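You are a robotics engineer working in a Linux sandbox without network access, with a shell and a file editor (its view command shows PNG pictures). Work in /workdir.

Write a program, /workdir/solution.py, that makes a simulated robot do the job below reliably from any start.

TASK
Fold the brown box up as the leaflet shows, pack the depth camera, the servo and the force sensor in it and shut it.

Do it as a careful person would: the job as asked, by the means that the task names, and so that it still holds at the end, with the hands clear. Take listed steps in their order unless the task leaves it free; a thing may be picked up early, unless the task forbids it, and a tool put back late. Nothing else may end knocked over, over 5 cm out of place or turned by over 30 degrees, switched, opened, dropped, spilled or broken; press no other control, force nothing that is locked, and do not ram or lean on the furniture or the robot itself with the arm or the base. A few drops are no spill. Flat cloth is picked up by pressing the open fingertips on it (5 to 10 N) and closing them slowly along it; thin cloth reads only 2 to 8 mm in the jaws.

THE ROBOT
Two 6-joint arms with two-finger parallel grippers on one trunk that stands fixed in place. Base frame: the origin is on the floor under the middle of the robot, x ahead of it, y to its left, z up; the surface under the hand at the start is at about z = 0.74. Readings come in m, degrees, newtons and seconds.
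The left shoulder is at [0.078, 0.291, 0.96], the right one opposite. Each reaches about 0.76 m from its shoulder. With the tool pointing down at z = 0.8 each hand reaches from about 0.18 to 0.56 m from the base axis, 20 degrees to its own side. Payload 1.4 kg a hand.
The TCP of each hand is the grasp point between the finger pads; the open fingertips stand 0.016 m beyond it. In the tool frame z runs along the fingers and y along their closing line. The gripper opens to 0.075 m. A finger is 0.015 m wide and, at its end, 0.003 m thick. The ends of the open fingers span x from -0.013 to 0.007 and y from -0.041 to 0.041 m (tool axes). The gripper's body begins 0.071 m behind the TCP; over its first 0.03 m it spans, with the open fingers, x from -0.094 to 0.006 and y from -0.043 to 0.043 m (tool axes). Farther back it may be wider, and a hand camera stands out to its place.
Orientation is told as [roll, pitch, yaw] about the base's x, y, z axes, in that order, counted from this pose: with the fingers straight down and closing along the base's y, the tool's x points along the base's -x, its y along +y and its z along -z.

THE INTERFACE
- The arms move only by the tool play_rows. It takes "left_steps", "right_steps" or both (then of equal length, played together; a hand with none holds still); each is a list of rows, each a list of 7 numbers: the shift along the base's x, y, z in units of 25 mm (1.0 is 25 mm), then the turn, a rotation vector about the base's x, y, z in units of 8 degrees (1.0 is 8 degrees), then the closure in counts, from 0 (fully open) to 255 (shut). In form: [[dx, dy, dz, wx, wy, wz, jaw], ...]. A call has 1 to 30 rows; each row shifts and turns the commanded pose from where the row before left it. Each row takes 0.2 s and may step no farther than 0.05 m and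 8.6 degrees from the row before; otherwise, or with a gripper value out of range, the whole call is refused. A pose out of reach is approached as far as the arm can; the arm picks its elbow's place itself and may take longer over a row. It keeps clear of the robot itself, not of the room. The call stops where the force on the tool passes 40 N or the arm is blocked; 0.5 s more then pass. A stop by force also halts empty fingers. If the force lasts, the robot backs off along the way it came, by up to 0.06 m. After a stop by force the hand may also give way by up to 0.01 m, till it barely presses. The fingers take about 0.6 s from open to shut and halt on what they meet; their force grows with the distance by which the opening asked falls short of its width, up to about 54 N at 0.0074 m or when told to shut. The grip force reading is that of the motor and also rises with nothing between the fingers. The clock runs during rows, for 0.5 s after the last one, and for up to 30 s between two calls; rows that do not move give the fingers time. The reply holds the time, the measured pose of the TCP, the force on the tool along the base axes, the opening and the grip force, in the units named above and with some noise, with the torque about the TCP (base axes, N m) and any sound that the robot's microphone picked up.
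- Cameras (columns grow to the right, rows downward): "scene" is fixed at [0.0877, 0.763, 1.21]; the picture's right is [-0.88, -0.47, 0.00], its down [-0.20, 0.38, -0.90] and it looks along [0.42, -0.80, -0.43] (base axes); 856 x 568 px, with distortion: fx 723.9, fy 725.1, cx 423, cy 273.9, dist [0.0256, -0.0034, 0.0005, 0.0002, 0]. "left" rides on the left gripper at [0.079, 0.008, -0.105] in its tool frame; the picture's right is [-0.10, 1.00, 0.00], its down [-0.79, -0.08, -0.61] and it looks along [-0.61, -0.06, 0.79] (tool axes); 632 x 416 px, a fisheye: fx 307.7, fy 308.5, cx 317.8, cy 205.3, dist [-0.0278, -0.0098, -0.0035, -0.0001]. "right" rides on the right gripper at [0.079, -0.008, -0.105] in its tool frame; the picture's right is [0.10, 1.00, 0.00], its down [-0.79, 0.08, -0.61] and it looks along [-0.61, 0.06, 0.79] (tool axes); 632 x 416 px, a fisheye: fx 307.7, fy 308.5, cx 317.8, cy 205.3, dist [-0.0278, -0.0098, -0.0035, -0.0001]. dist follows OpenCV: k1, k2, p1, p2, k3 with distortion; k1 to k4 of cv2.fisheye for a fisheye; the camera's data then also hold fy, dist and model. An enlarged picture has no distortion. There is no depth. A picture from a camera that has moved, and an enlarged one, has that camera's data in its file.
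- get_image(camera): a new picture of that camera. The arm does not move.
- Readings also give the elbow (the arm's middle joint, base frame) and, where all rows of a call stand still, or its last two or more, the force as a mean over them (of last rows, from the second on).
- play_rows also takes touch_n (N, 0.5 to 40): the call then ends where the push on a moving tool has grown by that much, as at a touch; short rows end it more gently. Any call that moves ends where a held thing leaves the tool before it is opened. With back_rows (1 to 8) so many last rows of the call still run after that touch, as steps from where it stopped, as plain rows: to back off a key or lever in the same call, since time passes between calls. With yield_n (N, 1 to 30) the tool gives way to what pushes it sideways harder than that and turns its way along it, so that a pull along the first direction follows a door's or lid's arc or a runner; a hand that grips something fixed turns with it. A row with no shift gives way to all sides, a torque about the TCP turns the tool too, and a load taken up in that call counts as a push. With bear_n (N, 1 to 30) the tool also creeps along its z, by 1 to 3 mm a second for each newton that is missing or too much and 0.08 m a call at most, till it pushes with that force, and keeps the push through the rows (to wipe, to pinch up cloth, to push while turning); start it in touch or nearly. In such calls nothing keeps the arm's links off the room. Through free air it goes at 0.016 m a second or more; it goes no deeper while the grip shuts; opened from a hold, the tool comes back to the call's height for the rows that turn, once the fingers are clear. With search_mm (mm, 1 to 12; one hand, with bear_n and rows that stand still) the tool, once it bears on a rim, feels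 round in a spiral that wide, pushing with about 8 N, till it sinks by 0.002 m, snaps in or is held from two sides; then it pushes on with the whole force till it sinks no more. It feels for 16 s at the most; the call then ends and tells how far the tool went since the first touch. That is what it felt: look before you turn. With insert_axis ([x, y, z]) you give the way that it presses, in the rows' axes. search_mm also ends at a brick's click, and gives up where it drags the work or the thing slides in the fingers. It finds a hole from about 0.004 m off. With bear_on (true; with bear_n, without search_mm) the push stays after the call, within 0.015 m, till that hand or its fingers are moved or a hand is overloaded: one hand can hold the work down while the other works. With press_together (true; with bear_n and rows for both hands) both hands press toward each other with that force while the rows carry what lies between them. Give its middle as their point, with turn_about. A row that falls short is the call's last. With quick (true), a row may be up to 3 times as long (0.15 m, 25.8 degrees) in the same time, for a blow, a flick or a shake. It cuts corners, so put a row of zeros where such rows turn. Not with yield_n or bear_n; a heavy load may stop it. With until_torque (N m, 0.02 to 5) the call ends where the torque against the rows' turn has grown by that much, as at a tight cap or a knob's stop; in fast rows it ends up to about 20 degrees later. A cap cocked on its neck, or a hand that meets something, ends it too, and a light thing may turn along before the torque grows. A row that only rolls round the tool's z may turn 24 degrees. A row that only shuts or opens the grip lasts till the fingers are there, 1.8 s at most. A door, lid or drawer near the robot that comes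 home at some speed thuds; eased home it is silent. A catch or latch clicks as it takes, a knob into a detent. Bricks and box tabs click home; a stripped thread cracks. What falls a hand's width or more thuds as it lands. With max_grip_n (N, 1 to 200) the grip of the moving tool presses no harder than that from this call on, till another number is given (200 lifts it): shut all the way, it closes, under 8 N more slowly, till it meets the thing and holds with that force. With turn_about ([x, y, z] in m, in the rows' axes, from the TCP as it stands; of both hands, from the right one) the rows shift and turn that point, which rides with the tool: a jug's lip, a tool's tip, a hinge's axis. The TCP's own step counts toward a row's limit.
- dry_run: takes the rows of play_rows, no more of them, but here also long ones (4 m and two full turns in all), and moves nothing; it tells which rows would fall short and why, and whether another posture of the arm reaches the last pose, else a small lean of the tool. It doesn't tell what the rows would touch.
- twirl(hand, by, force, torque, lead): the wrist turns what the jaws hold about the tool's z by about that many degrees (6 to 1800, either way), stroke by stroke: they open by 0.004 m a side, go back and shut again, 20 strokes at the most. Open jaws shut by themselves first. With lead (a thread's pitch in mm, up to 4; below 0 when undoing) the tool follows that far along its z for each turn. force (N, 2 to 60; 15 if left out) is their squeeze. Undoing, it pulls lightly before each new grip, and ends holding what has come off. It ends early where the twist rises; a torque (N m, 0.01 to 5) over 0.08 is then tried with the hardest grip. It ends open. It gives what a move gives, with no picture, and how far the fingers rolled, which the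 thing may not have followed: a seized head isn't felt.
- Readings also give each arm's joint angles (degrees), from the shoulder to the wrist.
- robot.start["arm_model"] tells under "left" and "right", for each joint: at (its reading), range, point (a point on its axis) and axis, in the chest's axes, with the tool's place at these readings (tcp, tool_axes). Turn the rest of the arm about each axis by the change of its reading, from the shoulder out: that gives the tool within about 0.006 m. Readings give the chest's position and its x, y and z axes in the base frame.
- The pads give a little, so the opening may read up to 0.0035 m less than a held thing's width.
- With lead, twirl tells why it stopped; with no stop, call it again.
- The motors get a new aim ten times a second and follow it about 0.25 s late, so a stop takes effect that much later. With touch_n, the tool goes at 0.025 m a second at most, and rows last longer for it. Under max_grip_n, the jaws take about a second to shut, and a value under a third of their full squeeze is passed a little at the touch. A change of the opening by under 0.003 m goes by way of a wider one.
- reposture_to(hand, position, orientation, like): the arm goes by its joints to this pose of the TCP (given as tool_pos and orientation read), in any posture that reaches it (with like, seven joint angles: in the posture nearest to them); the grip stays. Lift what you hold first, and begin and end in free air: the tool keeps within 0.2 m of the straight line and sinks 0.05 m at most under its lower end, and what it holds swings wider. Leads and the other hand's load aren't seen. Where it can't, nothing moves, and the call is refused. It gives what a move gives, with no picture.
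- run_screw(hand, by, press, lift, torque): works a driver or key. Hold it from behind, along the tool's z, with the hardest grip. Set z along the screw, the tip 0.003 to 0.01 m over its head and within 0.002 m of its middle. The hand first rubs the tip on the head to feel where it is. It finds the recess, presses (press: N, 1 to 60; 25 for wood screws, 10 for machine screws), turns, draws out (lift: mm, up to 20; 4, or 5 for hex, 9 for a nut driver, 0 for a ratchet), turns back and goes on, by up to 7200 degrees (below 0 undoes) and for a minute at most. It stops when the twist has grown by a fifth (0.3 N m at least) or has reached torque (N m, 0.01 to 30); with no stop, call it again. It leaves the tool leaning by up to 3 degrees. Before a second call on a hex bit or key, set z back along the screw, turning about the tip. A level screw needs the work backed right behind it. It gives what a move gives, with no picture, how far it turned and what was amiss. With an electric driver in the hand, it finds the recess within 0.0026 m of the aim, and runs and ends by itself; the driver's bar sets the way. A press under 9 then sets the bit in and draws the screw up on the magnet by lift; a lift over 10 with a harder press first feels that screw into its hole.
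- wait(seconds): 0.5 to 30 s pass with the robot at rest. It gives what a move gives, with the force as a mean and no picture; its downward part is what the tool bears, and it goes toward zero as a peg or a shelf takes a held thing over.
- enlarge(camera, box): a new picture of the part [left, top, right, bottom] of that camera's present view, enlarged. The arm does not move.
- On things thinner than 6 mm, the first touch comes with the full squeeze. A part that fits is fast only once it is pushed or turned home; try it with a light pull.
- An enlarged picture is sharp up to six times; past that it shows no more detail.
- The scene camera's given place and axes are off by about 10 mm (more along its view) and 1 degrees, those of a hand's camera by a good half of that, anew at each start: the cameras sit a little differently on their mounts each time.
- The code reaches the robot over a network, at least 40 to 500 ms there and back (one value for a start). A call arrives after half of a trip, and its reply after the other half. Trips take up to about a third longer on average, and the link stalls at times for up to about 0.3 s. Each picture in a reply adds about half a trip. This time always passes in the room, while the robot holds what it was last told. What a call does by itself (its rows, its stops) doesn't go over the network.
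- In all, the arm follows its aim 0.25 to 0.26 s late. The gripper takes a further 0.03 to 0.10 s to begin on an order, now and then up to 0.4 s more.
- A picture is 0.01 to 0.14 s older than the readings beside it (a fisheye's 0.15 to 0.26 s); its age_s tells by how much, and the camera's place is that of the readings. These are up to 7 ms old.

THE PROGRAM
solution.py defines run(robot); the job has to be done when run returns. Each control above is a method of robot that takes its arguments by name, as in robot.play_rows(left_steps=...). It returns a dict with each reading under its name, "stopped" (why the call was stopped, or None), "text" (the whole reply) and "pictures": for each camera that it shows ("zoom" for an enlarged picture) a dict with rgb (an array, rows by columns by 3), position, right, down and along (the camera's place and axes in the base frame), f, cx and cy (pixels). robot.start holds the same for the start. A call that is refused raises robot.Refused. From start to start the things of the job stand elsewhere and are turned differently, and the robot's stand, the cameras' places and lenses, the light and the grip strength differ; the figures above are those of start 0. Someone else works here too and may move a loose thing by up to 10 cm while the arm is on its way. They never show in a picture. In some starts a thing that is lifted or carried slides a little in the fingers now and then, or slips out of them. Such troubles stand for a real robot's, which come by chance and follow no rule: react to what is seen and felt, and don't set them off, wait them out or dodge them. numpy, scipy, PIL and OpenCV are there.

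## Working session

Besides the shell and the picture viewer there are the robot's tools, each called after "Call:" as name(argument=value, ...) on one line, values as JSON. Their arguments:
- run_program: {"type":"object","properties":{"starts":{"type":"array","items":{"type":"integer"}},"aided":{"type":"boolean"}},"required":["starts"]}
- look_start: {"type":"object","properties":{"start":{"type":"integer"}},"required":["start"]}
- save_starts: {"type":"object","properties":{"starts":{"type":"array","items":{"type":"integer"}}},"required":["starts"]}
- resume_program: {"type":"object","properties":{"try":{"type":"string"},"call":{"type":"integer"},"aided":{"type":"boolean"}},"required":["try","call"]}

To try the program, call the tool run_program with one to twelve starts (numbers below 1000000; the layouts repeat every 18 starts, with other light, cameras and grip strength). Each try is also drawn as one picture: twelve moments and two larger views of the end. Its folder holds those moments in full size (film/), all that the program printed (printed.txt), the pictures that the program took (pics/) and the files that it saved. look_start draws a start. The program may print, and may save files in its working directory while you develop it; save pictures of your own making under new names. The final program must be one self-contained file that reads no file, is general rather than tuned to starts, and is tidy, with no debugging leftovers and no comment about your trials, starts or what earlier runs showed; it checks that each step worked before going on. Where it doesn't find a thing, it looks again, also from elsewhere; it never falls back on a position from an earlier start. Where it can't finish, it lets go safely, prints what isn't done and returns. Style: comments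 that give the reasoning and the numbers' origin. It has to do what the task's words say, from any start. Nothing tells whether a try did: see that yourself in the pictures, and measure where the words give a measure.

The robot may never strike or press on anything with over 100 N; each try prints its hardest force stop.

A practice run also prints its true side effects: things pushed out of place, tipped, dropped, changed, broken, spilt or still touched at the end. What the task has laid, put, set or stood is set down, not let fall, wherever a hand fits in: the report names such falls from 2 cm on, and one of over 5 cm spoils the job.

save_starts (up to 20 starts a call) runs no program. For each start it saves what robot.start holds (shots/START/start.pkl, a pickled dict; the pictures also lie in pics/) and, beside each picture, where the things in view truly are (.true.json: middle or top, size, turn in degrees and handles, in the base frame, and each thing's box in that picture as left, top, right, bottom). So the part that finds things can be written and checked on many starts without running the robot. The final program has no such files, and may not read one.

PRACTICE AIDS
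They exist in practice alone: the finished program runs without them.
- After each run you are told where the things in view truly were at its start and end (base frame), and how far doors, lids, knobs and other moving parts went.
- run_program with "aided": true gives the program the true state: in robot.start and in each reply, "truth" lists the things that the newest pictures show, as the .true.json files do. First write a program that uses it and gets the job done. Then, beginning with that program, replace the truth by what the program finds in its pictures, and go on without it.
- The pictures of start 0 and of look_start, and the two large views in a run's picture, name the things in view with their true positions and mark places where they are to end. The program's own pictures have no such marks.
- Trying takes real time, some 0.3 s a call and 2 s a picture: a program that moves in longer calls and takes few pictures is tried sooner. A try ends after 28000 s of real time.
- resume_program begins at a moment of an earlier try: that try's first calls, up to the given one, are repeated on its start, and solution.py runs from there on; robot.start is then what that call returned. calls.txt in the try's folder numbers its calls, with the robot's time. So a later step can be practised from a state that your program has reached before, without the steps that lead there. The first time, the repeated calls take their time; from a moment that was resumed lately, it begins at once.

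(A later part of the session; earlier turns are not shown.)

```bash
cd /workdir && cat src/a_geom.py src/b_box.py
```

```text
import cv2
import numpy as np
from scipy.spatial.transform import Rotation

TABLE = 0.74                      # height of the table top, as the task gives it
MM = 0.001
X, Y, Z = np.eye(3)
DOWN = np.diag([-1.0, 1.0, -1.0])  # the tool's axes at orientation [0, 0, 0]
TIP = 0.016                       # the fingertips stand this far beyond the TCP
OPEN = 75.0                       # widest opening, mm


def rot(vec):
    """Rotation matrix of a rotation vector in radians."""
    return cv2.Rodrigues(np.asarray(vec, float))[0]


def turn(axis, degrees):
    return rot(np.asarray(axis, float) * np.radians(degrees))


def rotvec(matrix):
    return Rotation.from_matrix(matrix).as_rotvec()


def norm(vec):
    return np.linalg.norm(vec, axis=-1)


def unit(vec):
    vec = np.asarray(vec, float)
    return vec / (norm(vec)[..., None] + 1e-12)


def cross(a, b):
    """np.cross without its overhead, which would dominate the kinematics."""
    a, b = np.asarray(a), np.asarray(b)
    return a[..., [1, 2, 0]] * b[..., [2, 0, 1]] - a[..., [2, 0, 1]] * b[..., [1, 2, 0]]


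def spins(axes, points):
    """Twists (6 x n: velocity of the origin, then spin) of turns about axes through points."""
    return np.hstack([cross(points, axes), axes]).T


def shifts(ways):
    """Twists (6 x n) of shifts along ways."""
    return np.hstack([ways, np.zeros_like(ways)]).T


def inside(polygon, points):
    """Which 2-D points lie in the polygon (even-odd rule)."""
    a, b = polygon, np.roll(polygon, -1, 0)
    x, y = points[..., 0, None], points[..., 1, None]
    at = a[:, 0] + (y - a[:, 1]) * (b[:, 0] - a[:, 0]) / (b[:, 1] - a[:, 1] + 1e-15)
    return (((a[:, 1] > y) != (b[:, 1] > y)) & (x < at)).sum(-1) % 2 == 1


def sample(image, pixels):
    """Bilinear values of an image at pixels (..., 2)."""
    flat = np.float32(pixels).reshape(len(pixels), -1, 2)
    out = cv2.remap(image, flat, None, cv2.INTER_LINEAR, borderMode=cv2.BORDER_CONSTANT)
    return out.reshape(pixels.shape[:-1] + image.shape[2:])


class Lens:
    """Maps between a camera's own axes and its pixels."""

    def __init__(self, picture):
        self.f = np.array([picture['f'], picture.get('fy', picture['f'])])
        self.c = np.array([picture['cx'], picture['cy']])
        self.fisheye = picture.get('model') == 'fisheye'
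        dist = list(picture.get('dist', [0] * 5))
        # The tangential terms of the scene camera are below a tenth of a pixel.
        self.k = dist[:4] if self.fisheye else [dist[0], dist[1], dist[4], 0]

    def stretch(self, r):
        k, s = self.k, r * r
        return 1 + s * (k[0] + s * (k[1] + s * (k[2] + s * k[3])))

    def pixels(self, points):
        side = norm(points[..., :2]) + 1e-12
        angle = np.minimum(np.arctan2(side, points[..., 2]), 1.4 if self.fisheye else 1.0)
        r = angle if self.fisheye else np.tan(angle)
        return self.c + self.f * points[..., :2] * (r * self.stretch(r) / side)[..., None]

    def rays(self, pixels):
        off = (pixels - self.c) / self.f
        seen = r = np.minimum(norm(off), 1.15)
        for _ in range(8):
            r = seen / self.stretch(r)
        angle = (r if self.fisheye else np.arctan(r))[..., None]
        return np.concatenate([unit(off) * np.sin(angle), np.cos(angle)], -1)


class Chain:
    """An arm's kinematics from robot.start['arm_model'], and a model of their errors.

    The errors are 6 joint offsets, 6 of the arm's foot, the sag of 5 joints for each metre
    of the gripper's lever, and 6 of the camera's mount. USUAL and SPREAD are their size for
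    this make of arm; their values are found anew from pictures of the blank.
    """

    JOINTS = [0, 1, 3, 4, 5, 6]    # the third of the seven readings is no joint
    USUAL = np.r_[0, 0.003, 0.003, 0, 0, 0, 0, 0, -0.002, 0.002, -0.015, 0, 0.019, 0.008, 0.04, 0.03, 0.01, [0] * 6]
    SPREAD = np.r_[0.014, 0.006, 0.006, [0.035] * 3, 0.01, 0.002, 0.003, 0.003, 0.004, 0.003,
                   0.006, 0.008, 0.02, 0.025, 0.02, [0.006] * 3, [0.009] * 3]

    def __init__(self, model, chest):
        self.at = np.radians(model['at'])[self.JOINTS]
        self.range = np.radians(model['range'])[self.JOINTS]
        self.point = np.array(model['point'])[self.JOINTS] + chest
        self.axis = unit(np.array(model['axis'])[self.JOINTS])
        self.tcp = np.array(model['tcp']) + chest
        self.axes = Rotation.from_matrix(np.array(model['tool_axes']).T).as_matrix()

    def forward(self, q):
        """TCP, tool axes, joint axes and joint points as the readings would tell them."""
        R, t, axes, points = np.eye(3), np.zeros(3), [], []
        for axis, point, angle in zip(self.axis, self.point, q - self.at):
            axes.append(R @ axis)
            points.append(R @ point + t)
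            R = R @ rot(axis * angle)
            t = points[-1] - R @ point
        return R @ self.tcp + t, R @ self.axes, np.array(axes), np.array(points)

    @staticmethod
    def levers(p, R, axes, points):
        """The lever of the gripper's weight about each joint."""
        return cross(p + R @ [-0.035, 0, -0.1] - points, axes)[:, 2]

    def true(self, q, err):
        """The same as forward, with the errors put in."""
        sag = self.levers(*self.forward(q)) * np.r_[0, err[12:17]]
        p, R, axes, points = self.forward(q + err[:6] + sag)
        foot = rot(err[9:12])
        return points[0] + foot @ (p - points[0]) + err[6:9], foot @ R, axes, points

    def solve(self, p, R, q, err=None):
        """Joint angles near q for a pose: a read one, or with err a true one. None if there are none."""
        weight = np.array([1, 1, 1, 0.2, 0.2, 0.2])
        for _ in range(40):
            p1, R1, axes, points = self.forward(q) if err is None else self.true(q, err)
            miss = np.r_[p - p1, cv2.Rodrigues(R @ R1.T)[0][:, 0]] * weight
            if np.abs(miss).max() < 2e-5:
                return q
            J = np.hstack([cross(axes, p1 - points), axes]).T * weight[:, None]
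            step = np.linalg.solve(J.T @ J + 1e-5 * np.eye(6), J.T @ miss)
            q = q + step * min(1, 0.4 / np.abs(step).max())
        return None

    def margin(self, q):
        """Degrees left to the nearest joint limit."""
        if q is None:
            return -90.0
        return np.degrees(min((q - self.range[:, 0]).min(), (self.range[:, 1] - q).min()))


# ---------------------------------------------------------------- the blank
# Measured in mm on pictures of the flat blank. u runs across the box, v from its front
# wall to its lid, and the origin is on the table under the middle of the base.
CARD = 3.0


def mirrored(half):
    return half + [(-u, v) for u, v in reversed(half)]


def blank_panels():
    """name: (parent, a point of the crease, the way out from the crease, outline)."""
    panels = {
        'base': (None, (0, 0), (0, 1), mirrored([(91.6, -69.1), (91.6, 69.1)])),
        'front': ('base', (0, -69.1), (0, -1), mirrored([(92.6, -114.1), (92.6, -69.1)])),
        'top': ('front', (0, -114.1), (0, -1), mirrored([(88.6, -120.8), (88.6, -114.1)])),
        'inner': ('top', (0, -120.8), (0, -1), mirrored(
            [(33, -163.6), (34.5, -166.7), (65.5, -166.7), (67, -163.6), (85.5, -163.6), (88.6, -120.8)])),
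        'back': ('base', (0, 69.1), (0, 1), mirrored([(91.3, 69.1), (91.3, 114.1)])),
        'lid': ('back', (0, 114.1), (0, 1), mirrored([(87.0, 114.1), (87.0, 242.1)])),
        'flap': ('lid', (0, 242.1), (0, 1), mirrored([(82, 242.1), (70.5, 278.8)])),
    }
    paired = {
        'side': ('base', (91.6, 0), (1, 0), [(91.6, -66.5), (136.6, -66.5), (136.6, 66.5), (91.6, 66.5)]),
        'front ear': ('side', (114.5, -65.7), (0, -1),
                      [(94.5, -124.3), (124.4, -124.3), (134.4, -104.4), (134.4, -65.7), (94.5, -65.7)]),
        'back ear': ('side', (114.5, 65.7), (0, 1),
                     [(94.5, 65.7), (134.4, 65.7), (134.4, 98.4), (124.4, 118.3), (94.5, 118.3)]),
        'wing': ('lid', (87.0, 190), (1, 0),
                 [(87.0, 121), (94, 122.5), (101.8, 127.3), (109.4, 135.6), (117, 147.7),
                  (123.8, 161.6), (123.8, 221.3), (87.0, 235.5)]),
    }
    for name, (parent, at, out, outline) in paired.items():
        for s in (1, -1):
            panels[name, s] = ((parent, s) if parent in paired else parent, (s * at[0], at[1]),
                               (s * out[0], out[1]), [(s * u, v) for u, v in outline[::s]])
    return panels


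class Panel:
    """A stiff piece of the blank, in m and in the flat blank's axes."""

    def __init__(self, index, parent, at, out, outline):
        self.index, self.parent = index, parent
        self.at = np.array([*at, CARD / 2]) * MM
        self.out = np.array([*out, 0.0])
        self.axis = cross(self.out, Z)             # folding turns about this axis
        self.outline = np.array(outline) * MM       # anticlockwise
        self.length = ((self.outline - self.at[:2]) @ self.out[:2]).max() / MM
        self.line = [index] + (parent.line if parent else [])


PANELS = {}
for _name, (_parent, *_rest) in blank_panels().items():
    PANELS[_name] = Panel(len(PANELS), PANELS.get(_parent), *_rest)
SLOT = [(32, -64.9), (32, -60), (68.5, -60), (68.5, -64.9)]


def blank_edges(step=4 * MM):
    """Points along all panels' edges: place, way out, panel, and the crease there (or 0)."""
    rows = []
    loops = [(panel, panel.outline) for panel in PANELS.values()]
    loops += [(PANELS['base'], np.array([(s * u, v) for u, v in SLOT[::s]]) * MM) for s in (1, -1)]
    for panel, loop in loops:
        for a, b in zip(loop, np.roll(loop, -1, 0)):
            count, out = int(norm(b - a) / step), unit([b[1] - a[1], a[0] - b[0]])
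            for k in range(count if count > 1 else 0):
                at = a + (b - a) * (k + 0.5) / count
                crease = [max(other.index, panel.index) for other in PANELS.values()
                          if (other.parent is panel or panel.parent is other)
                          and inside(other.outline, at + 0.3 * MM * out)]
                rows.append([*at, CARD / 2 * MM, *out, 0, panel.index, max(crease, default=0)])
    rows = np.array(rows)
    return rows[:, :3], rows[:, 3:6], rows[:, 6].astype(int), rows[:, 7].astype(int)


EDGE_AT, EDGE_OUT, EDGE_PANEL, EDGE_CREASE = blank_edges()
HANGS_ON = np.array([[k in panel.line for k in range(1, len(PANELS))] for panel in PANELS.values()])


class Shape:
    """The box in one state: x, y, lift, two tilts, yaw, then each crease's angle (radians)."""

    def __init__(self, state):
        self.state = state
        self.angle = np.degrees(np.r_[0, state[6:]])
        R, t = [rot([state[3], state[4], 0]) @ rot(Z * state[5])], [state[:3] + Z * TABLE]
        for panel in list(PANELS.values())[1:]:
            k = panel.parent.index
            R.append(R[k] @ rot(panel.axis * state[5 + panel.index]))
            t.append(t[k] + (R[k] - R[-1]) @ panel.at)
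        self.R, self.t = np.array(R), np.array(t)

    def point(self, name, flat):
        """Where a panel's point, given in mm on the flat blank, now is."""
        k = PANELS[name].index
        return np.asarray(flat, float) * MM @ self.R[k].T + self.t[k]

    def local(self, point, name='base'):
        k = PANELS[name].index
        return (point - self.t[k]) @ self.R[k] / MM

    def twists(self):
        panels = list(PANELS.values())[1:]
        axes = np.array([self.R[p.index] @ p.axis for p in panels])
        points = np.array([self.R[p.index] @ p.at + self.t[p.index] for p in panels])
        return np.hstack([shifts(np.eye(3)), spins(np.eye(3), self.t[0]), spins(axes, points)])

    def hides(self, eye, points, own):
        """Which points (on the panels own) lie behind another panel."""
        hidden = np.zeros(len(points), bool)
        for panel in PANELS.values():
            k = panel.index
            e, p = (eye - self.t[k]) @ self.R[k], (points - self.t[k]) @ self.R[k]
            for level in (0.2 * MM, (CARD - 0.2) * MM):
                part = (level - e[2]) / (p[:, 2] - e[2] + 1e-12)
                test = np.flatnonzero((part > 0) & (part < 1) & (own != k) & ~hidden)
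                hidden[test] = inside(panel.outline, e[:2] + part[test, None] * (p[test] - e)[:, :2])
        return hidden

    def edges(self, eye):
        """The edge points as an eye sees them: the rim of the face that it sees, the far rim
        of the cut (the same where the cut is turned away), the way out and the way along."""
        R = self.R[EDGE_PANEL]
        mid = np.einsum('nij,nj->ni', R, EDGE_AT) + self.t[EDGE_PANEL]
        out, up = np.einsum('nij,nj->ni', R, EDGE_OUT), R[:, :, 2]
        face = np.sign(((eye - mid) * up).sum(1))[:, None] * up * CARD / 2 * MM
        shows = (((eye - mid) * out).sum(1) > 0)[:, None]
        return mid + face, np.where(shows, mid - face, mid + face), out, cross(up, out)
```

```bash
cd /workdir && cat src/d_arm.py src/e_plan.py
```

```text
# ---------------------------------------------------------------- moving
class Trouble(Exception):
    """A step could not be done."""


class Aim:
    """A true pose of the TCP, the opening in mm, and the force that the hand is to exert at a point."""

    def __init__(self, p, R, gap, force=(0, 0, 0), at=None, torque=(0, 0, 0)):
        self.p, self.R, self.gap = np.asarray(p, float), R, gap
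        self.force, self.torque = np.asarray(force, float), np.asarray(torque, float)
        self.at = self.p + R[:, 2] * TIP if at is None else at

    def moved(self, by):
        return Aim(self.p + by, self.R, self.gap, self.force, self.at + by, self.torque)


def tip_aim(point, R, gap, finger=None, force=(0, 0, 0), torque=(0, 0, 0)):
    """Puts at point the middle between the fingertips, or the pad's end that lies toward finger."""
    side = 0 if finger is None else np.sign(R[:, 1] @ finger)
    return Aim(point - R @ [0, side * gap / 2 * MM, TIP], R, gap, force, point, torque)


class Arm:
    STIFFNESS = np.array([300, 380, 380, 15, 11, 11])     # of the joints, N m per radian

    def __init__(self, name, eye, tracker):
        self.name, self.eye, self.tracker, self.chain = name, eye, tracker, tracker.chains[eye]
        self.side = 1 - 2 * eye

    def read(self, reply):
        name = self.name
        self.read_p = np.array(reply[name + '_tool_pos'])
        self.read_R = Rotation.from_euler('xyz', reply[name + '_orientation'], degrees=True).as_matrix() @ DOWN
        joints = np.radians(reply[name + '_joint angles'])[Chain.JOINTS]
        q = self.chain.solve(self.read_p, self.read_R, joints)
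        self.q = joints if q is None else q
        self.force = np.array(reply.get(name + '_mean force', reply[name + '_contact_force']))
        self.torque = np.array(reply[name + '_ft_torque'])
        self.gap, self.grip = reply[name + '_finger_gap'] / MM, reply[name + '_finger_force']

    def resync(self):
        """After a stop the robot goes on from where the hand is."""
        self.told_p, self.told_R, self.told_q = self.read_p, self.read_R, self.q

    def pose(self, q=None):
        return self.chain.true(self.q if q is None else q, self.tracker.errors(self.eye))[:2]

    def tip(self, finger=None):
        p, R = self.pose()
        side = 0 if finger is None else np.sign(R[:, 1] @ finger)
        return p + R @ [0, side * self.gap / 2 * MM, TIP]

    def joints(self, aim, near=None):
        return self.chain.solve(aim.p, aim.R, self.q if near is None else near, self.tracker.errors(self.eye))

    def strain(self, q, aim):
        """How far the command must lead the soft joints for the hand to exert the aim's force."""
        axes, points = self.chain.forward(q)[2:]
        return (axes * (cross(aim.at - points, aim.force) + aim.torque)).sum(1) / self.STIFFNESS

    def rows(self, way, step, swing):
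        """Rows through a way of (joint angles, opening)."""
        rows = []
        for q, gap in way:
            p, R = self.chain.forward(q)[:2]
            shift, spin = p - self.told_p, np.degrees(rotvec(R @ self.told_R.T))
            count = int(max(norm(shift) / (step * MM), norm(spin) / swing)) + 1
            for k in range(1, count + 1):
                now = self.told_gap + (gap - self.told_gap) * k / count
                rows.append([*shift / count / 0.025, *spin / count / 8, np.clip(255 * (1 - now / OPEN), 0, 255)])
            self.told_p, self.told_R, self.told_q, self.told_gap = p, R, q, gap
        return np.array(rows).tolist()


class Rig:
    """Both arms and their cameras."""

    def __init__(self, robot, start):
        self.robot = robot
        names = ('left', 'right')
        self.tracker = Tracker([Chain(start['arm_model'][n], start['chest position']) for n in names], [])
        self.arms = [Arm(name, eye, self.tracker) for eye, name in enumerate(names)]
        self.take(start)
        for arm in self.arms:
            arm.resync()
            arm.told_gap = OPEN
            picture = start['pictures'][arm.name]
            axes = Rotation.from_matrix(np.transpose([picture[k] for k in ('right', 'down', 'along')]))
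            self.tracker.mounts.append((arm.read_R.T @ (picture['position'] - arm.read_p),
                                        arm.read_R.T @ axes.as_matrix()))

    def take(self, reply):
        for arm in self.arms:
            arm.read(reply)
        return reply

    def wait(self, seconds=0.5):
        self.take(self.robot.wait(seconds=seconds))

    def play(self, ways, step=40, swing=8, **options):
        """Plays ways of joint angles for one or both arms. False if it was cut short."""
        rows = {arm: arm.rows(way, step, swing) for arm, way in ways.items()}
        count = max(map(len, rows.values()))
        for own in rows.values():
            own += [[0] * 6 + own[-1][6:]] * (count - len(own))
        for first in range(0, count, 30):
            steps = {arm.name + '_steps': own[first:first + 30] for arm, own in rows.items()}
            reply = self.take(self.robot.play_rows(**steps, **options))
            if reply['stopped'] or 'out of reach' in reply['text']:
                for arm in ways:
                    arm.resync()
                return False
        return True

    def way(self, arm, aims, extra=0):
        way, q = [], arm.q
        for aim in aims:
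            q = arm.joints(aim, q)
            if arm.chain.margin(q) < 0:
                raise Trouble(f'the {arm.name} arm cannot reach its place')
            way.append((q + arm.strain(q, aim) + extra, aim.gap))
        return way

    def move(self, arm, *aims, extra=0, **options):
        return self.play({arm: self.way(arm, aims, extra)}, **options)

    def settle(self, arm, aim, within=0.7):
        """In free air: makes up for the joints' friction. Returns the command's lead."""
        q = arm.joints(aim)
        for _ in range(3):
            self.wait()
            if norm(arm.pose()[0] - aim.p) < within * MM:
                break
            self.play({arm: [(arm.told_q + np.clip(q - arm.q, -0.05, 0.05), aim.gap)]})
        return arm.told_q - q

    def picture(self, arm):
        reply = self.robot.get_image(camera=arm.name)
        return View(arm.eye, reply['pictures'][arm.name], arm.q, arm.gap)


# ---------------------------------------------------------------- choosing postures
def hand_distance(p, R, gap, points):
    """About how far (mm) points are from a hand. Its shape is taken from pictures of it."""
    x, y, z = ((points - p) @ R).T / MM
    back = TIP / MM - z                                  # counted from the fingertips
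    beside = np.abs(y) - gap / 2                         # counted from the pads
    thick = np.interp(back, [0, 35, 52, 66], [3.5, 12, 22, 33])
    finger = np.max([-back, back - 88, x - 6, (-6 - back - x) * 0.7, -88 - x, -beside, (beside - thick) * 0.9], 0)
    rail = np.max([80 - back, back - 108, x - 6, -94 - x, np.abs(y) - 46], 0)
    motor = np.max([100 - back, back - 230, np.hypot(x + 46, y) - 32], 0)
    camera = np.max([np.abs(back - 148) - 17, x - 104, -40 - x, np.abs(y) - 20], 0)
    return np.min([finger, rail, motor, camera], 0)


def hand_corners(p, R, gap):
    """The corners of a hand that can come lowest, other than the fingertips."""
    corners = [(x, s * y, 16 - back) for s in (1, -1) for x, y, back in (
        (6, gap / 2 + 33, 66), (-85, gap / 2 + 33, 66), (-50, gap / 2 + 15, 45), (104, 20, 148), (90, 20, 131))]
    return p + np.array(corners) * MM @ R.T


def facing(closing, camera=1, roll=0.0, pitch=0.0):
    """Tool axes: fingers down and closing along the level way closing, the camera to its left
    (1) or right (-1). pitch leans the hand toward its camera, roll then leans it toward closing."""
    x = camera * cross(Z, closing)
    R = np.transpose([x, cross(-Z, x), -Z])
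    return turn(cross(Z, closing), roll) @ turn(cross(Z, x), pitch) @ R


def home_joints(arm, aim):
    """A first guess of the joint angles for an aim."""
    reach = aim.p - 0.17 * aim.R[:, 2] - 0.044 * aim.R[:, 0] - arm.chain.point[0]
    heading = np.arctan2(reach[1], reach[0])
    x = rot(-Z * heading) @ aim.R[:, 0]
    return np.array([-heading, 0.7, 1.1, 1.0, 1.57, np.arctan2(-x[1], -x[0] - 0.5 * x[2])])


def ease(arm, aims):
    """The least margin to the joints' limits along aims, in degrees."""
    q, least = home_joints(arm, aims[0]), 90.0
    for aim in aims:
        q = arm.joints(aim, q)
        least = min(least, arm.chain.margin(q), 90 if q is None else arm.chain.margin(q + arm.strain(q, aim)))
        if least < 0:
            break
    return least


def box_points(shape, skip=()):
    use = ~np.isin(EDGE_PANEL, [PANELS[name].index for name in skip])
    return np.einsum('nij,nj->ni', shape.R[EDGE_PANEL[use]], EDGE_AT[use]) + shape.t[EDGE_PANEL[use]]


def room(aims, points):
    """The least distance (mm) along aims from the hand to points, or from its bulk to the table."""
    least = min((hand_corners(a.p, a.R, a.gap)[:, 2].min() - TABLE) / MM - CARD for a in aims)
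    return min([least] + [hand_distance(a.p, a.R, a.gap, points).min() for a in aims if len(points)])


class Crease:
    """Axes at a panel's crease, fixed to its parent: out from the crease, along it, and up."""

    def __init__(self, shape, name):
        panel = PANELS[name]
        R, t = shape.R[panel.parent.index], shape.t[panel.parent.index]
        self.at, self.out, self.up = R @ panel.at + t, R @ panel.out, R[:, 2]
        self.axis = R @ panel.axis
        self.angle, self.length = shape.angle[panel.index], panel.length

    def point(self, out, up, along=0.0):
        return self.at + (out * self.out + up * self.up + along * self.axis) * MM


def sind(degrees):
    return np.sin(np.radians(degrees))


def cosd(degrees):
    return np.cos(np.radians(degrees))


def loose_joints(arm, aim, near=None):
    """Joint angles for a pose in passing: where it is out of reach, the hand leans toward the arm's foot."""
    tip = aim.p + aim.R[:, 2] * TIP
    about = unit(cross(Z, arm.chain.point[0] - tip))
    for lean in range(0, 70, 5):
        R = turn(about, lean) @ aim.R
        eased = Aim(tip - R[:, 2] * TIP, R, aim.gap)
        q = arm.joints(eased, home_joints(arm, eased) if near is None else near)
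        if q is not None and q[2] > 0.15 and q[3] < arm.chain.range[3, 1] - 0.04:
            return np.clip(q, *(arm.chain.range + [0.03, -0.03]).T)
    raise Trouble(f'the {arm.name} arm cannot reach its place')
```

```bash
cd /workdir && cat dev.py prim.py mk.py fake.py
```

```text
# ======== development helpers (not part of the final program)
import pickle,zlib,base64
LOG=open('log.txt','w'); REC=[]; TRUTH={}
NAMES={'front wall':'front','wall top':'top','inner wall':'inner','back wall':'back','lid':'lid','lid flap':'flap'}
for _s,_n in ((1,'right'),(-1,'left')):
    for _a,_b in (('side','side'),('front ear','front ear'),('back ear','back ear'),('lid wing','wing')): NAMES[_n+' '+_a]=(_b,_s)
def log(*a):
    print(*[np.round(x,1).tolist() if isinstance(x,np.ndarray) else (round(float(x),2) if isinstance(x,float) else x) for x in a],file=LOG,flush=True)
def ang():
    b=TRUTH.get('brown box',{'centre':0,'yaw':0,'tilt':0})
    return '| '+' '.join('%s=%.0f'%(''.join(w[0] for w in k.split()),t['now']) for k,t in sorted(TRUTH.items()) if 'now' in t and abs(t['now'])>1.5)+' %s %s t%s'%(b['centre'],b['yaw'],b['tilt'])
_take=Rig.take
def take(self,reply):
    for t in reply.get('truth',[]): TRUTH[t['name'].replace('brown box ','')]=t
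    if 'clock' not in reply: return reply
    self.clock=reply['clock']
    extra=[l[:150] for l in reply['text'].split('\n') if l and not l.startswith(('left_','right_','clock','chest','stops so far','stopped in','left joints allow','right joints allow','picture'))]
    if extra and 'pictures' not in reply or reply['stopped'] or (extra and not reply.get('pictures')): log('TEXT',reply['stopped'],extra)
    return _take(self,reply)
Rig.take=take
def picture(self,arm):
    reply=self.take(self.robot.get_image(camera=arm.name)); P=reply['pictures'][arm.name]
    REC.append(dict(eye=arm.eye,pic=P,q=arm.q,gap=arm.gap,truth=dict(TRUTH),qs=[a.q for a in self.arms],gaps=[a.gap for a in self.arms],x=self.tracker.x.copy(),cov=self.tracker.cov.copy()))
    pickle.dump(REC[-1],open('view%03d.pkl'%len(REC),'wb'))
    return View(arm.eye,P,arm.q,arm.gap)
Rig.picture=picture
def true_state(T=TRUTH):
    b=T['brown box']; x=np.zeros(5+len(PANELS)); x[:2]=b['centre'][:2]; x[5]=np.radians(b['yaw'])
    for k,n in NAMES.items():
        if k in T: x[5+PANELS[n].index]=np.radians(T[k]['now'])
    return x
def devrig(robot):
    D=pickle.loads(zlib.decompress(base64.b64decode(BLOB)))
    g=Rig(robot,D['start']); g.tracker.x,g.tracker.cov=D['x'],D['cov']; g.free=[np.float32(f) for f in D['free']]
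    g.take(robot.start); g.take(robot.get_image(camera='scene')); g.wait()
    for a in g.arms: a.resync(); a.told_gap=a.gap if a.grip<3 else 0
    return g
def ori(S,az,lu=0,lv=0):
    return rot(Z*S.state[5])@rot(np.radians([-lv,lu,0]))@turn(Z,az+180)@DOWN
def zoom(g,p,w=110):
    P=pickle.loads(zlib.decompress(base64.b64decode(BLOB)))['start']['pictures']['scene']; c=Lens(P).pixels((p-P['position'])@np.transpose([P[k] for k in ('right','down','along')]))
    g.robot.enlarge(camera='scene',box=[int(c[0]-w),int(c[1]-w*.75),int(c[0]+w),int(c[1]+w*.55)]); g.take(g.robot.get_image(camera='scene'))
def jmove(g,arm,aim):
    q0,q1=arm.q,arm.joints(aim,np.radians([0,30,80,60,90,0])); assert arm.chain.margin(q1)>0,np.degrees(q1); n=int(np.abs(q1-q0).max()/0.1)+1
    return g.play({arm:[(q0+(q1-q0)*k/n,aim.gap) for k in range(1,n+1)]})
def park(g,arm): jmove(g,arm,Aim([.25,.42*arm.side,.98],DOWN,75))
def now(): return Shape(true_state())
def goto(g,arm,aim,high=0.87):
    p,o=arm.pose(); ups=[Aim(p+Z*max(0,high-p[2]),o,arm.told_gap),aim.moved(Z*max(0,high-aim.p[2]))]
    q0=loose_joints(arm,ups[0],arm.q); q1=loose_joints(arm,ups[1]); lim=arm.chain.range+[.03,-.03]
    n=int(np.abs(q1-q0).max()/0.1)+1
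    way=[(np.clip(q0+(q1-q0)*k/n,*lim.T),aim.gap if k else arm.told_gap) for k in range(n+1)]
    for f in (.66,.33,0):
        q1=loose_joints(arm,aim.moved((ups[1].p-aim.p)*f),q1); way.append((np.clip(q1,*lim.T),aim.gap))
    return g.play({arm:way})
def away(g,arm):
    if norm(arm.pose()[0]-[.25,.42*arm.side,.98])>.03: goto(g,arm,Aim([.25,.42*arm.side,.98],DOWN,75))
def bite(g,name,to=150,press=24,spots=(0,)):
    S=now(); C=Crease(S,name); th=C.angle; L=C.length; roll=30
    span=lambda th:min(75-4-L*cosd(th),L+4)
    d=span(th); r0=-2.3 if th<6 else 0
    pts=box_points(S,[name]+([('front ear',name[1]),('back ear',name[1])] if name[0]=='side' else [])); pts=pts[pts[:,2]>TABLE+.008]
    best=None
    for arm in g.arms:
      for cam in (1,-1):
        for pitch in (0,10,20,30,-10,-20):
          for al in spots:
            A=[tip_aim(C.point(-d,z,al),facing(C.out,cam,-r,pitch),gp,-C.out,-f*Z) for z,r,gp,f in ((50,r0,75,0),(1.5,r0,75,press),(1.5,roll,60,press))]
            e=ease(arm,A); sc=min(e,12)-abs(pitch)*.2-abs(al)*.03+min(room(A,pts)-8,0)*2+3*(arm.pose()[0][2]<.9)
            if best is None or sc>best[0]: best=(sc,e,arm,cam,pitch,al)
    sc,e,arm,cam,pitch,al=best; log('BITE',name,th,d,sc,e,arm.name,cam,pitch,al,g.clock)
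    away(g,g.arms[1-arm.eye])
    O=lambda r:facing(C.out,cam,-r,pitch); lift=1.5+6*sind(abs(pitch))
    def st(t):
        B=np.array([C.out,C.axis,Z]); N=now(); log(t,(B@(arm.tip(-C.out)-Crease(N,name).at)/MM).round(),'r',np.degrees(np.arcsin(arm.pose()[1][2,1]*np.sign(arm.pose()[1][:,1]@C.out))).round(),'f',(B@arm.force).round()[::2],'g',arm.gap,arm.grip,'A',N.angle[PANELS[name].line[:-1]].round())
    a=tip_aim(C.point(-d,lift+5,al),O(r0),75,-C.out); h=L*sind(th)
    goto(g,arm,a.moved(Z*h*MM)); lead=g.settle(arm,a.moved(Z*h*MM),1.2)
    g.move(arm,a.moved(-Z*7*MM),extra=lead,step=15)
    def hold(r,t,f=press,gap=None):
        a=tip_aim(arm.tip(-C.out),O(r),arm.gap if gap is None else gap,-C.out,-f*Z-C.out*1.5,torque=C.axis*t); a.gap=arm.told_gap if gap is None else gap; return a
    def release(up):
        at=arm.tip(-C.out); at[2]=a.at[2]-.006
        B=[hold(roll,0,15,max(arm.gap+4,55))]+[tip_aim(at,O(r),75,-C.out,-f*Z) for r,f in ((roll/2,8),(0,0))]
        g.move(arm,*B,B[-1].moved(Z*up),swing=8,step=12)
    g.move(arm,hold(r0,-.15 if r0 else 0)); st('press')
    if th<50:
        for k in range(4):
            g.play({arm:[(arm.told_q,20)]},max_grip_n=12 if r0 else GRIP); st('shut')
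            for r in ((12,24) if r0 else (15,30)):
                g.move(arm,hold(r,.1),swing=4); st(r)
            g.wait(2.5); st('held')
            if arm.gap<25 and not r0: break
            r0=0
            g.move(arm,hold(15,0,gap=75),hold(0,0,gap=75)); st('back')
    else:
        last=(1.5+1.5*cosd(to)+d*sind(to))/sind(to-roll)
        g.move(arm,hold(15,0,gap=d+8),hold(30,0,gap=d),swing=5,max_grip_n=18); st(30)
        g.move(arm,hold(roll,-.1,gap=last),step=3); st(last)
        g.wait(6); st('held')
    release(.06); g.wait(); g.picture(arm); log(ang())
def fold(g,name,rest=90,**k):
    for i in range(3):
        if now().angle[PANELS[name].index]>rest-10: break
        bite(g,name,to=rest/.68+20,**k)
import sys,zlib,base64
s=''.join(open(f'src/{f}.py').read() for f in ('a_geom','b_box','c_track','d_arm','e_plan'))+open('dev.py').read()
s+='BLOB=%r\n'%base64.b64encode(zlib.compress(open(f'cal{sys.argv[1]}.pkl','rb').read())).decode()
for f in sys.argv[2:]: s+=open(f).read()
open('solution.py','w').write(s); compile(s,'s','exec')
# kinematic dry test of solution.py: no physics, only catches crashes / unreachable poses
import sys,pickle,json,glob,runpy,os,numpy as np
from scipy.spatial.transform import Rotation as Rot
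s=sys.argv[1]; st=pickle.load(open(f'shots/{s}/start.pkl','rb')); T=[]
for f in glob.glob(f'shots/{s}/pics/*.true.json'): t=json.load(open(f)); T+=t if isinstance(t,list) else t['things']
os.makedirs('/tmp/fk',exist_ok=True); os.chdir('/tmp/fk'); M=runpy.run_path('/workdir/solution.py')
class R:
    Refused=ValueError
    def __init__(s): s.start=dict(st,truth=T); s.r=dict(s.start,text=''); del s.r['pictures']; s.K={n:M['Chain'](st['arm_model'][n],st['chest position']) for n in('left','right')}
    def wait(s,seconds): s.r['clock']+=seconds+.3; return s.r
    def get_image(s,camera): return dict(pictures=st['pictures'],truth=T,text='',stopped=None)
    def enlarge(s,**k): pass
    def play_rows(s,**k):
        for n in s.K:
            for r in k.get(n+'_steps',[]):
                r=np.array(r); assert np.linalg.norm(r[:3])<=2 and np.linalg.norm(r[3:6])<=1.075 and 0<=r[6]<=255,r
                p=s.r[n+'_tool_pos']+r[:3]*.025; O=Rot.from_rotvec(r[3:6]*8,degrees=True)*Rot.from_euler('xyz',s.r[n+'_orientation'],degrees=True)
                q=s.K[n].solve(p,O.as_matrix()@M['DOWN'],np.radians(s.r[n+'_joint angles'])[[0,1,3,4,5,6]])
                if s.K[n].margin(q)<0: print('LIMIT',n,None if q is None else np.degrees(q).round())
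                s.r.update({n+'_tool_pos':p,n+'_orientation':O.as_euler('xyz',degrees=True),n+'_finger_gap':.075*(1-r[6]/255)})
                if q is not None: s.r[n+'_joint angles']=np.insert(np.degrees(q),2,0)
        s.r['clock']+=.8+.2*len(k.get('left_steps') or k['right_steps']); return s.r
r=R(); M['run'](r); print('ok',r.r['clock'])
```

```bash
cd /workdir && cat src/c_track.py; ls runs; ls runs/021_start6 runs/021_start6/film; cat runs/021_start6/log.txt | cut -c1-200 | head -80
```

```text
# ---------------------------------------------------------------- seeing
APEXES = np.array([[4.7, -39.8, 16], [4.7, 39.8, 16]]) * MM    # the open fingers' corners, tool axes


class View:
    """A picture of a hand's camera, with the arm's joints at that time."""

    def __init__(self, eye, picture, q, gap):
        self.eye, self.q, self.gap = eye, q, gap
        self.lens = Lens(picture)
        self.rgb = cv2.GaussianBlur(np.float32(picture['rgb']), (0, 0), 0.6)


def brownness(rgb):
    """Card gives about 0.2 in any light, the grey table and the fingers about 0."""
    return (rgb[..., 0] - rgb[..., 2]) / (rgb.sum(-1) + 20)


def edge_scores(rgb, at, normal, band, offsets, cut):
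    """How well each edge's picture, shifted along its normal by each offset, is explained
    by: card, then a dark cut of band pixels, then anything else."""
    blur = max(1.0, 0.8 * (offsets[1] - offsets[0])) if len(offsets) > 1 else 1.0
    s = -3 * blur + np.linspace(0, 1, 12) * (band[:, None] + 6 * blur)
    card = 0.5 - 0.5 * np.tanh(0.85 * s / blur)
    beyond = 0.5 + 0.5 * np.tanh(0.85 * (s - band[:, None]) / blur)
    model = card + np.where(cut, 0.4, 1.0)[:, None] * (1 - card - beyond)
    basis = np.linalg.qr(np.stack([model, beyond], -1))[0]
    along = s[:, None, :, None] + offsets[None, :, None, None]
    seen = sample(rgb, at[:, None, None] + normal[:, None, None] * along).astype(float)
    mean = seen.mean(2)
    gain = ((basis.transpose(0, 2, 1)[:, None] @ seen) ** 2).sum((2, 3)) / 12 - (mean ** 2).sum(-1)
    is_card = np.clip((brownness(seen[:, :, :2].mean(2)) - 0.06) / 0.05, 0, 1)
    return np.sqrt(np.maximum(gain, 0)) / (norm(mean) + 30) * is_card


def finger_apex(bright, near):
    """The pixel of a fingertip, in the brightest of many pictures: only the hand stays dark."""
    left, top, zoom = int(near[0]) - 45, int(near[1]) - 40, 4
    patch = cv2.resize(bright[top:top + 100, left:left + 90], None, fx=zoom, fy=zoom)
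    level = (np.percentile(patch[-20 * zoom:], 10) + np.median(patch[:50 * zoom])) / 2
    labels = cv2.connectedComponents(np.uint8(patch < level))[1]
    rows, cols = np.nonzero(labels == np.bincount(labels[-1], minlength=2)[1:].argmax() + 1)
    tip = np.array([cols[rows < rows.min() + 3 * zoom].mean(), rows.min()])
    return (tip + 0.5) / zoom - 0.5 + [left, top]


class Tracker:
    """One iterated Kalman filter for both arms' errors and the box's state."""

    ARM = len(Chain.SPREAD)
    BOX = slice(2 * ARM, 2 * ARM + 5 + len(PANELS))
    JITTER = np.r_[[0.3 * MM] * 3, [0.001] * 3]     # what the error model leaves unexplained

    def __init__(self, chains, mounts):
        self.chains, self.mounts = chains, mounts
        self.x = np.r_[Chain.USUAL, Chain.USUAL, np.zeros(11 + len(PANELS))]
        self.cov = np.diag(np.r_[Chain.SPREAD, Chain.SPREAD, [1e-4] * (5 + len(PANELS)), self.JITTER] ** 2)

    def arm_slice(self, eye):
        return slice(eye * self.ARM, (eye + 1) * self.ARM)

    def errors(self, eye):
        return self.x[self.arm_slice(eye)]

    def shape(self):
        return Shape(self.x[self.BOX].copy())

    def reset(self, index, value, spread):
        self.x[index] = value
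        self.cov[index, :] = self.cov[:, index] = 0
        self.cov[index, index] = np.square(spread)

    def camera(self, view, x=None):
        """The camera's true place and axes, and its twist for each entry of the state."""
        x = self.x if x is None else x
        err, chain = x[self.arm_slice(view.eye)], self.chains[view.eye]
        p, R, axes, points = chain.true(view.q, err)
        at, facing = self.mounts[view.eye]
        R = rot(x[-3:]) @ R
        place = p + x[-6:-3] + R @ (at + err[17:20])
        twists = np.zeros((6, len(x)))
        twists[:, self.arm_slice(view.eye)] = np.hstack([
            spins(axes, points), shifts(np.eye(3)), spins(np.eye(3), points[0]),
            (spins(axes, points) * chain.levers(p, R, axes, points))[:, 1:], shifts(R.T), spins(R.T, place)])
        twists[:, -6:] = np.hstack([shifts(np.eye(3)), spins(np.eye(3), p)])
        return place, R @ rot(err[20:23]) @ facing, twists

    def correct(self, H, miss, noise):
        """A plain Kalman step for measurements that differ by miss from what was expected."""
        gain = self.cov @ H.T @ np.linalg.inv(H @ self.cov @ H.T + np.eye(len(miss)) * noise ** 2)
        self.x += gain @ miss
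        self.cov -= gain @ H @ self.cov
        self.cov = (self.cov + self.cov.T) / 2

    def see_fingers(self, eye, lens, bright):
        """Ties a camera to its hand by where it sees the open fingertips."""
        at, facing = self.mounts[eye]
        mount = np.arange(17, 23) + eye * self.ARM

        def apexes(err):
            return lens.pixels((APEXES - at - err[:3]) @ rot(err[3:]) @ facing).ravel()

        now = apexes(self.x[mount])
        H = np.zeros((4, len(self.x)))
        H[:, mount] = np.array([apexes(self.x[mount] + 1e-5 * way) - now for way in np.eye(6)]).T / 1e-5
        self.correct(H, np.r_[finger_apex(bright, now[:2]), finger_apex(bright, now[2:])] - now, 0.7)

    def expect(self, view, x, free):
        """The edges that the view should show in state x."""
        place, axes, twists = self.camera(view, x)
        shape = Shape(x[self.BOX])
        rim, far, out, along = shape.edges(place)

        def pixels(points):
            return view.lens.pixels((points - place) @ axes)

        keep = np.flatnonzero((EDGE_CREASE == 0) | (np.abs(shape.angle[EDGE_CREASE]) > 45))
        keep = keep[sample(free, pixels(rim[keep])) > 0.99]
        keep = keep[~shape.hides(place, rim[keep] - out[keep] * MM, EDGE_PANEL[keep])]
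        rim, far, out, along = rim[keep], far[keep], out[keep], along[keep]
        at = pixels(rim)
        slope = np.stack([pixels(rim + 1e-5 * way) - at for way in np.eye(3)], -1) / 1e-5
        normal = unit(np.einsum('nij,nj->ni', slope, along))[:, ::-1] * [1, -1]
        pull = np.einsum('ni,nij->nj', normal, slope)
        sign = np.sign((pull * out).sum(1))[:, None]
        normal, pull = normal * sign, pull * sign
        wrench = np.hstack([pull, cross(rim, pull)])
        H = -wrench @ twists
        H[:, self.BOX] = wrench @ shape.twists() * np.c_[np.ones((len(keep), 6)), HANGS_ON[EDGE_PANEL[keep]]]
        return keep, at, normal, np.abs((pull * (far - rim)).sum(1)), H

    def fit(self, view, free, reach):
        """Fits the state to the view's edges, sought within each reach (pixels) in turn."""
        self.reset(np.arange(-6, 0), 0, self.JITTER)
        x, prior = self.x.copy(), np.linalg.inv(self.cov)
        for radius in reach:
            keep, at, normal, band, H = self.expect(view, x, free)
            if len(keep) < 20:
                return None
            step = max(0.5, radius / 12)
            offsets = np.arange(-radius, radius + 0.01, step)
            score = edge_scores(view.rgb, at, normal, band, offsets, EDGE_CREASE[keep] == 0)
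            best = np.clip((score * (1 - 0.4 * (offsets / radius) ** 2)).argmax(1), 1, len(offsets) - 2)
            low, top, high = (score[np.arange(len(keep)), best + k] for k in (-1, 0, 1))
            miss = offsets[best] + step * np.clip(0.5 * (high - low) / np.maximum(2 * top - low - high, 1e-6), -1, 1)
            trust = np.clip((top - 0.02) / 0.06, 0, 1)
            # Neighbouring points err alike, so each counts for less than its own noise would allow.
            noise, change = max(1.2, radius / 2), np.zeros(len(x))
            for scale in (4, 2, 1, 1, 1):
                left = miss - H @ change
                weight = trust / (1 + (left / (scale * max(0.6, radius / 6))) ** 2) ** 2 / noise ** 2
                info = prior + (H.T * weight) @ H
                change = np.linalg.solve(info, (H.T * weight) @ miss + prior @ (self.x - x))
            x += change
        return x, np.linalg.inv(info), keep, (np.abs(left) < 1.2) & (trust > 0.3), left, at, normal
002_start2
003_start16
004_start2
005_start6
006_start6
007_start6
008_start6
009_start6
010_start6
011_start10
012_start6
013_start6
014_start6
015_start11
015_start2
015_start6
016_start6
017_start6
018_start6
019_start6
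020_start6
021_start6
runs/021_start6:
calls.txt
film
film.png
log.txt
pics
printed.txt
solution.py
view001.pkl
view002.pkl
view003.pkl
view004.pkl
view005.pkl

runs/021_start6/film:
00_0s.png
01_12s.png
02_31s.png
03_53s.png
04_71s.png
05_92s.png
06_104s.png
07_123s.png
08_149s.png
09_179s.png
10_211s.png
11_229s.png
BITE ('side', 1) 0.0 26.0 12.0 12.25 right -1 0 0 1.6
press [-24.0, -3.0, -1.0] r -2.0 f [4.0, 20.0] g 75.0 0.0 A [0.0]
shut [-22.0, -3.0, -1.0] r -2.0 f [0.0, 20.0] g 68.6 12.2 A [0.0]
12 [-25.0, -3.0, -1.0] r 11.0 f [3.0, 25.0] g 67.2 14.2 A [21.0]
24 [-26.0, -3.0, -1.0] r 22.0 f [-2.0, 22.0] g 45.7 0.2 A [13.0]
held [-25.0, -3.0, -0.0] r 20.0 f [-2.0, 19.0] g 19.8 0.0 A [13.0]
back [-22.0, -3.0, -1.0] r 1.0 f [2.0, 21.0] g 74.2 0.0 A [13.0]
shut [-17.0, -4.0, -1.0] r 0.0 f [1.0, 22.0] g 62.3 5.2 A [14.0]
15 [-16.0, -2.0, -1.0] r 15.0 f [3.0, 24.0] g 56.9 9.7 A [32.0]
30 [-15.0, -1.0, -1.0] r 30.0 f [5.0, 21.0] g 50.8 6.5 A [51.0]
held [-15.0, -1.0, -1.0] r 30.0 f [5.0, 21.0] g 50.8 6.2 A [51.0]
back [-9.0, -2.0, -1.0] r 2.0 f [2.0, 20.0] g 74.6 0.1 A [25.0]
shut [-5.0, -3.0, -1.0] r -1.0 f [-0.0, 17.0] g 46.2 6.1 A [27.0]
15 [-6.0, -3.0, -1.0] r 15.0 f [2.0, 22.0] g 42.4 8.9 A [45.0]
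30 [-3.0, -2.0, -0.0] r 30.0 f [4.0, 22.0] g 37.1 7.3 A [61.0]
held [-3.0, -2.0, -0.0] r 30.0 f [3.0, 23.0] g 37.1 7.3 A [61.0]
back [2.0, -2.0, -1.0] r 2.0 f [2.0, 24.0] g 74.6 0.1 A [28.0]
shut [4.0, -5.0, -1.0] r -2.0 f [-0.0, 18.0] g 37.4 5.6 A [28.0]
15 [-0.0, -4.0, -1.0] r 14.0 f [2.0, 29.0] g 37.3 4.7 A [45.0]
30 [-3.0, -3.0, -1.0] r 29.0 f [2.0, 27.0] g 37.2 3.2 A [61.0]
held [-3.0, -3.0, -1.0] r 29.0 f [2.0, 27.0] g 37.2 3.6 A [62.0]
back [3.0, -3.0, -3.0] r 2.0 f [4.0, 26.0] g 74.7 0.2 A [30.0]
| rs=30 [0.37, -0.067, 0.741] -155.0 t0
BITE ('side', 1) 30.2 32.11 15.0 13.79 right -1 0 0 77.9
press [-24.0, -1.0, -1.0] r 0.0 f [3.0, 23.0] g 74.8 0.2 A [30.0]
shut [-21.0, -3.0, -1.0] r -2.0 f [-0.0, 18.0] g 46.2 4.3 A [56.0]
15 [-24.0, -3.0, -1.0] r 13.0 f [1.0, 25.0] g 28.4 0.0 A [94.0]
30 [-26.0, -2.0, -2.0] r 29.0 f [2.0, 27.0] g 22.2 0.0 A [116.0]
held [-26.0, -2.0, -1.0] r 29.0 f [1.0, 25.0] g 19.6 0.1 A [121.0]
| rs=67 [0.367, -0.069, 0.742] -155.0 t0
BITE ('side', 1) 67.1 49.0 14.26 11.26 right -1 0 0 104.1
press [-42.0, -1.0, -1.0] r 1.0 f [3.0, 22.0] g 74.3 0.1 A [67.0]
30 [-47.0, -2.0, -2.0] r 29.0 f [1.0, 27.0] g 50.2 0.1 A [104.0]
27.12 [-46.0, -2.0, -1.0] r 30.0 f [6.0, 24.0] g 28.3 5.1 A [139.0]
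held [-46.0, -2.0, -1.0] r 30.0 f [4.0, 24.0] g 27.9 3.5 A [140.0]
| rs=82 [0.364, -0.071, 0.741] -154.0 t0
BITE ('side', -1) 0.1 26.0 15.0 17.08 right 1 0 0 128.6
press [-27.0, 1.0, -3.0] r -2.0 f [-6.0, 20.0] g 74.3 0.0 A [0.0]
shut [-26.0, 2.0, -3.0] r -2.0 f [-4.0, 21.0] g 71.2 9.7 A [0.0]
12 [-30.0, 2.0, -5.0] r 11.0 f [1.0, 25.0] g 69.7 9.8 A [22.0]
24 [-32.0, 1.0, -4.0] r 22.0 f [-3.0, 25.0] g 49.6 0.1 A [9.0]
held [-28.0, 2.0, -3.0] r 20.0 f [-4.0, 23.0] g 20.2 0.1 A [9.0]
back [-26.0, 3.0, -4.0] r 1.0 f [2.0, 25.0] g 75.1 0.1 A [9.0]
shut [-27.0, 3.0, -4.0] r 0.0 f [2.0, 23.0] g 70.9 9.8 A [10.0]
15 [-30.0, 2.0, -5.0] r 14.0 f [-1.0, 23.0] g 67.1 10.2 A [32.0]
30 [-30.0, 3.0, -5.0] r 30.0 f [-3.0, 24.0] g 59.7 5.8 A [54.0]
held [-29.0, 3.0, -5.0] r 30.0 f [-2.0, 23.0] g 59.4 5.7 A [54.0]
back [-23.0, 3.0, -5.0] r 2.0 f [3.0, 27.0] g 74.8 0.0 A [27.0]
shut [-22.0, 3.0, -5.0] r 0.0 f [-1.0, 27.0] g 61.1 8.5 A [27.0]
15 [-25.0, 2.0, -5.0] r 14.0 f [0.0, 25.0] g 56.2 4.4 A [49.0]
30 [-26.0, 2.0, -5.0] r 29.0 f [-1.0, 24.0] g 48.5 5.3 A [72.0]
held [-25.0, 3.0, -5.0] r 29.0 f [-1.0, 24.0] g 48.2 5.7 A [72.0]
back [-20.0, 3.0, -6.0] r 1.0 f [2.0, 27.0] g 74.4 0.2 A [39.0]
shut [-18.0, 2.0, -4.0] r -4.0 f [-2.0, 27.0] g 25.8 5.2 A [76.0]
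15 [-25.0, 1.0, -6.0] r 13.0 f [-2.0, 26.0] g 21.0 0.1 A [99.0]
30 [-29.0, 1.0, -9.0] r 29.0 f [-1.0, 24.0] g 20.1 0.1 A [114.0]
held [-28.0, 1.0, -9.0] r 30.0 f [0.0, 24.0] g 20.1 0.0 A [115.0]
| ls=64 rs=82 [0.375, -0.067, 0.741] -155.0 t0
BITE ('side', -1) 63.7 49.0 15.0 22.19 right 1 0 0 201.8
press [-53.0, 2.0, -2.0] r -0.0 f [3.0, 22.0] g 74.5 0.1 A [64.0]
30 [-62.0, 4.0, -8.0] r 28.0 f [-1.0, 24.0] g 49.5 0.1 A [116.0]
27.12 [-56.0, 5.0, -6.0] r 32.0 f [4.0, 18.0] g 28.9 5.3 A [143.0]
held [-56.0, 5.0, -6.0] r 32.0 f [4.0, 20.0] g 28.5 3.2 A [144.0]
| lbe=-9 lfe=-9 ls=85 rs=82 [0.379, -0.066, 0.741] -155.0 t0
```

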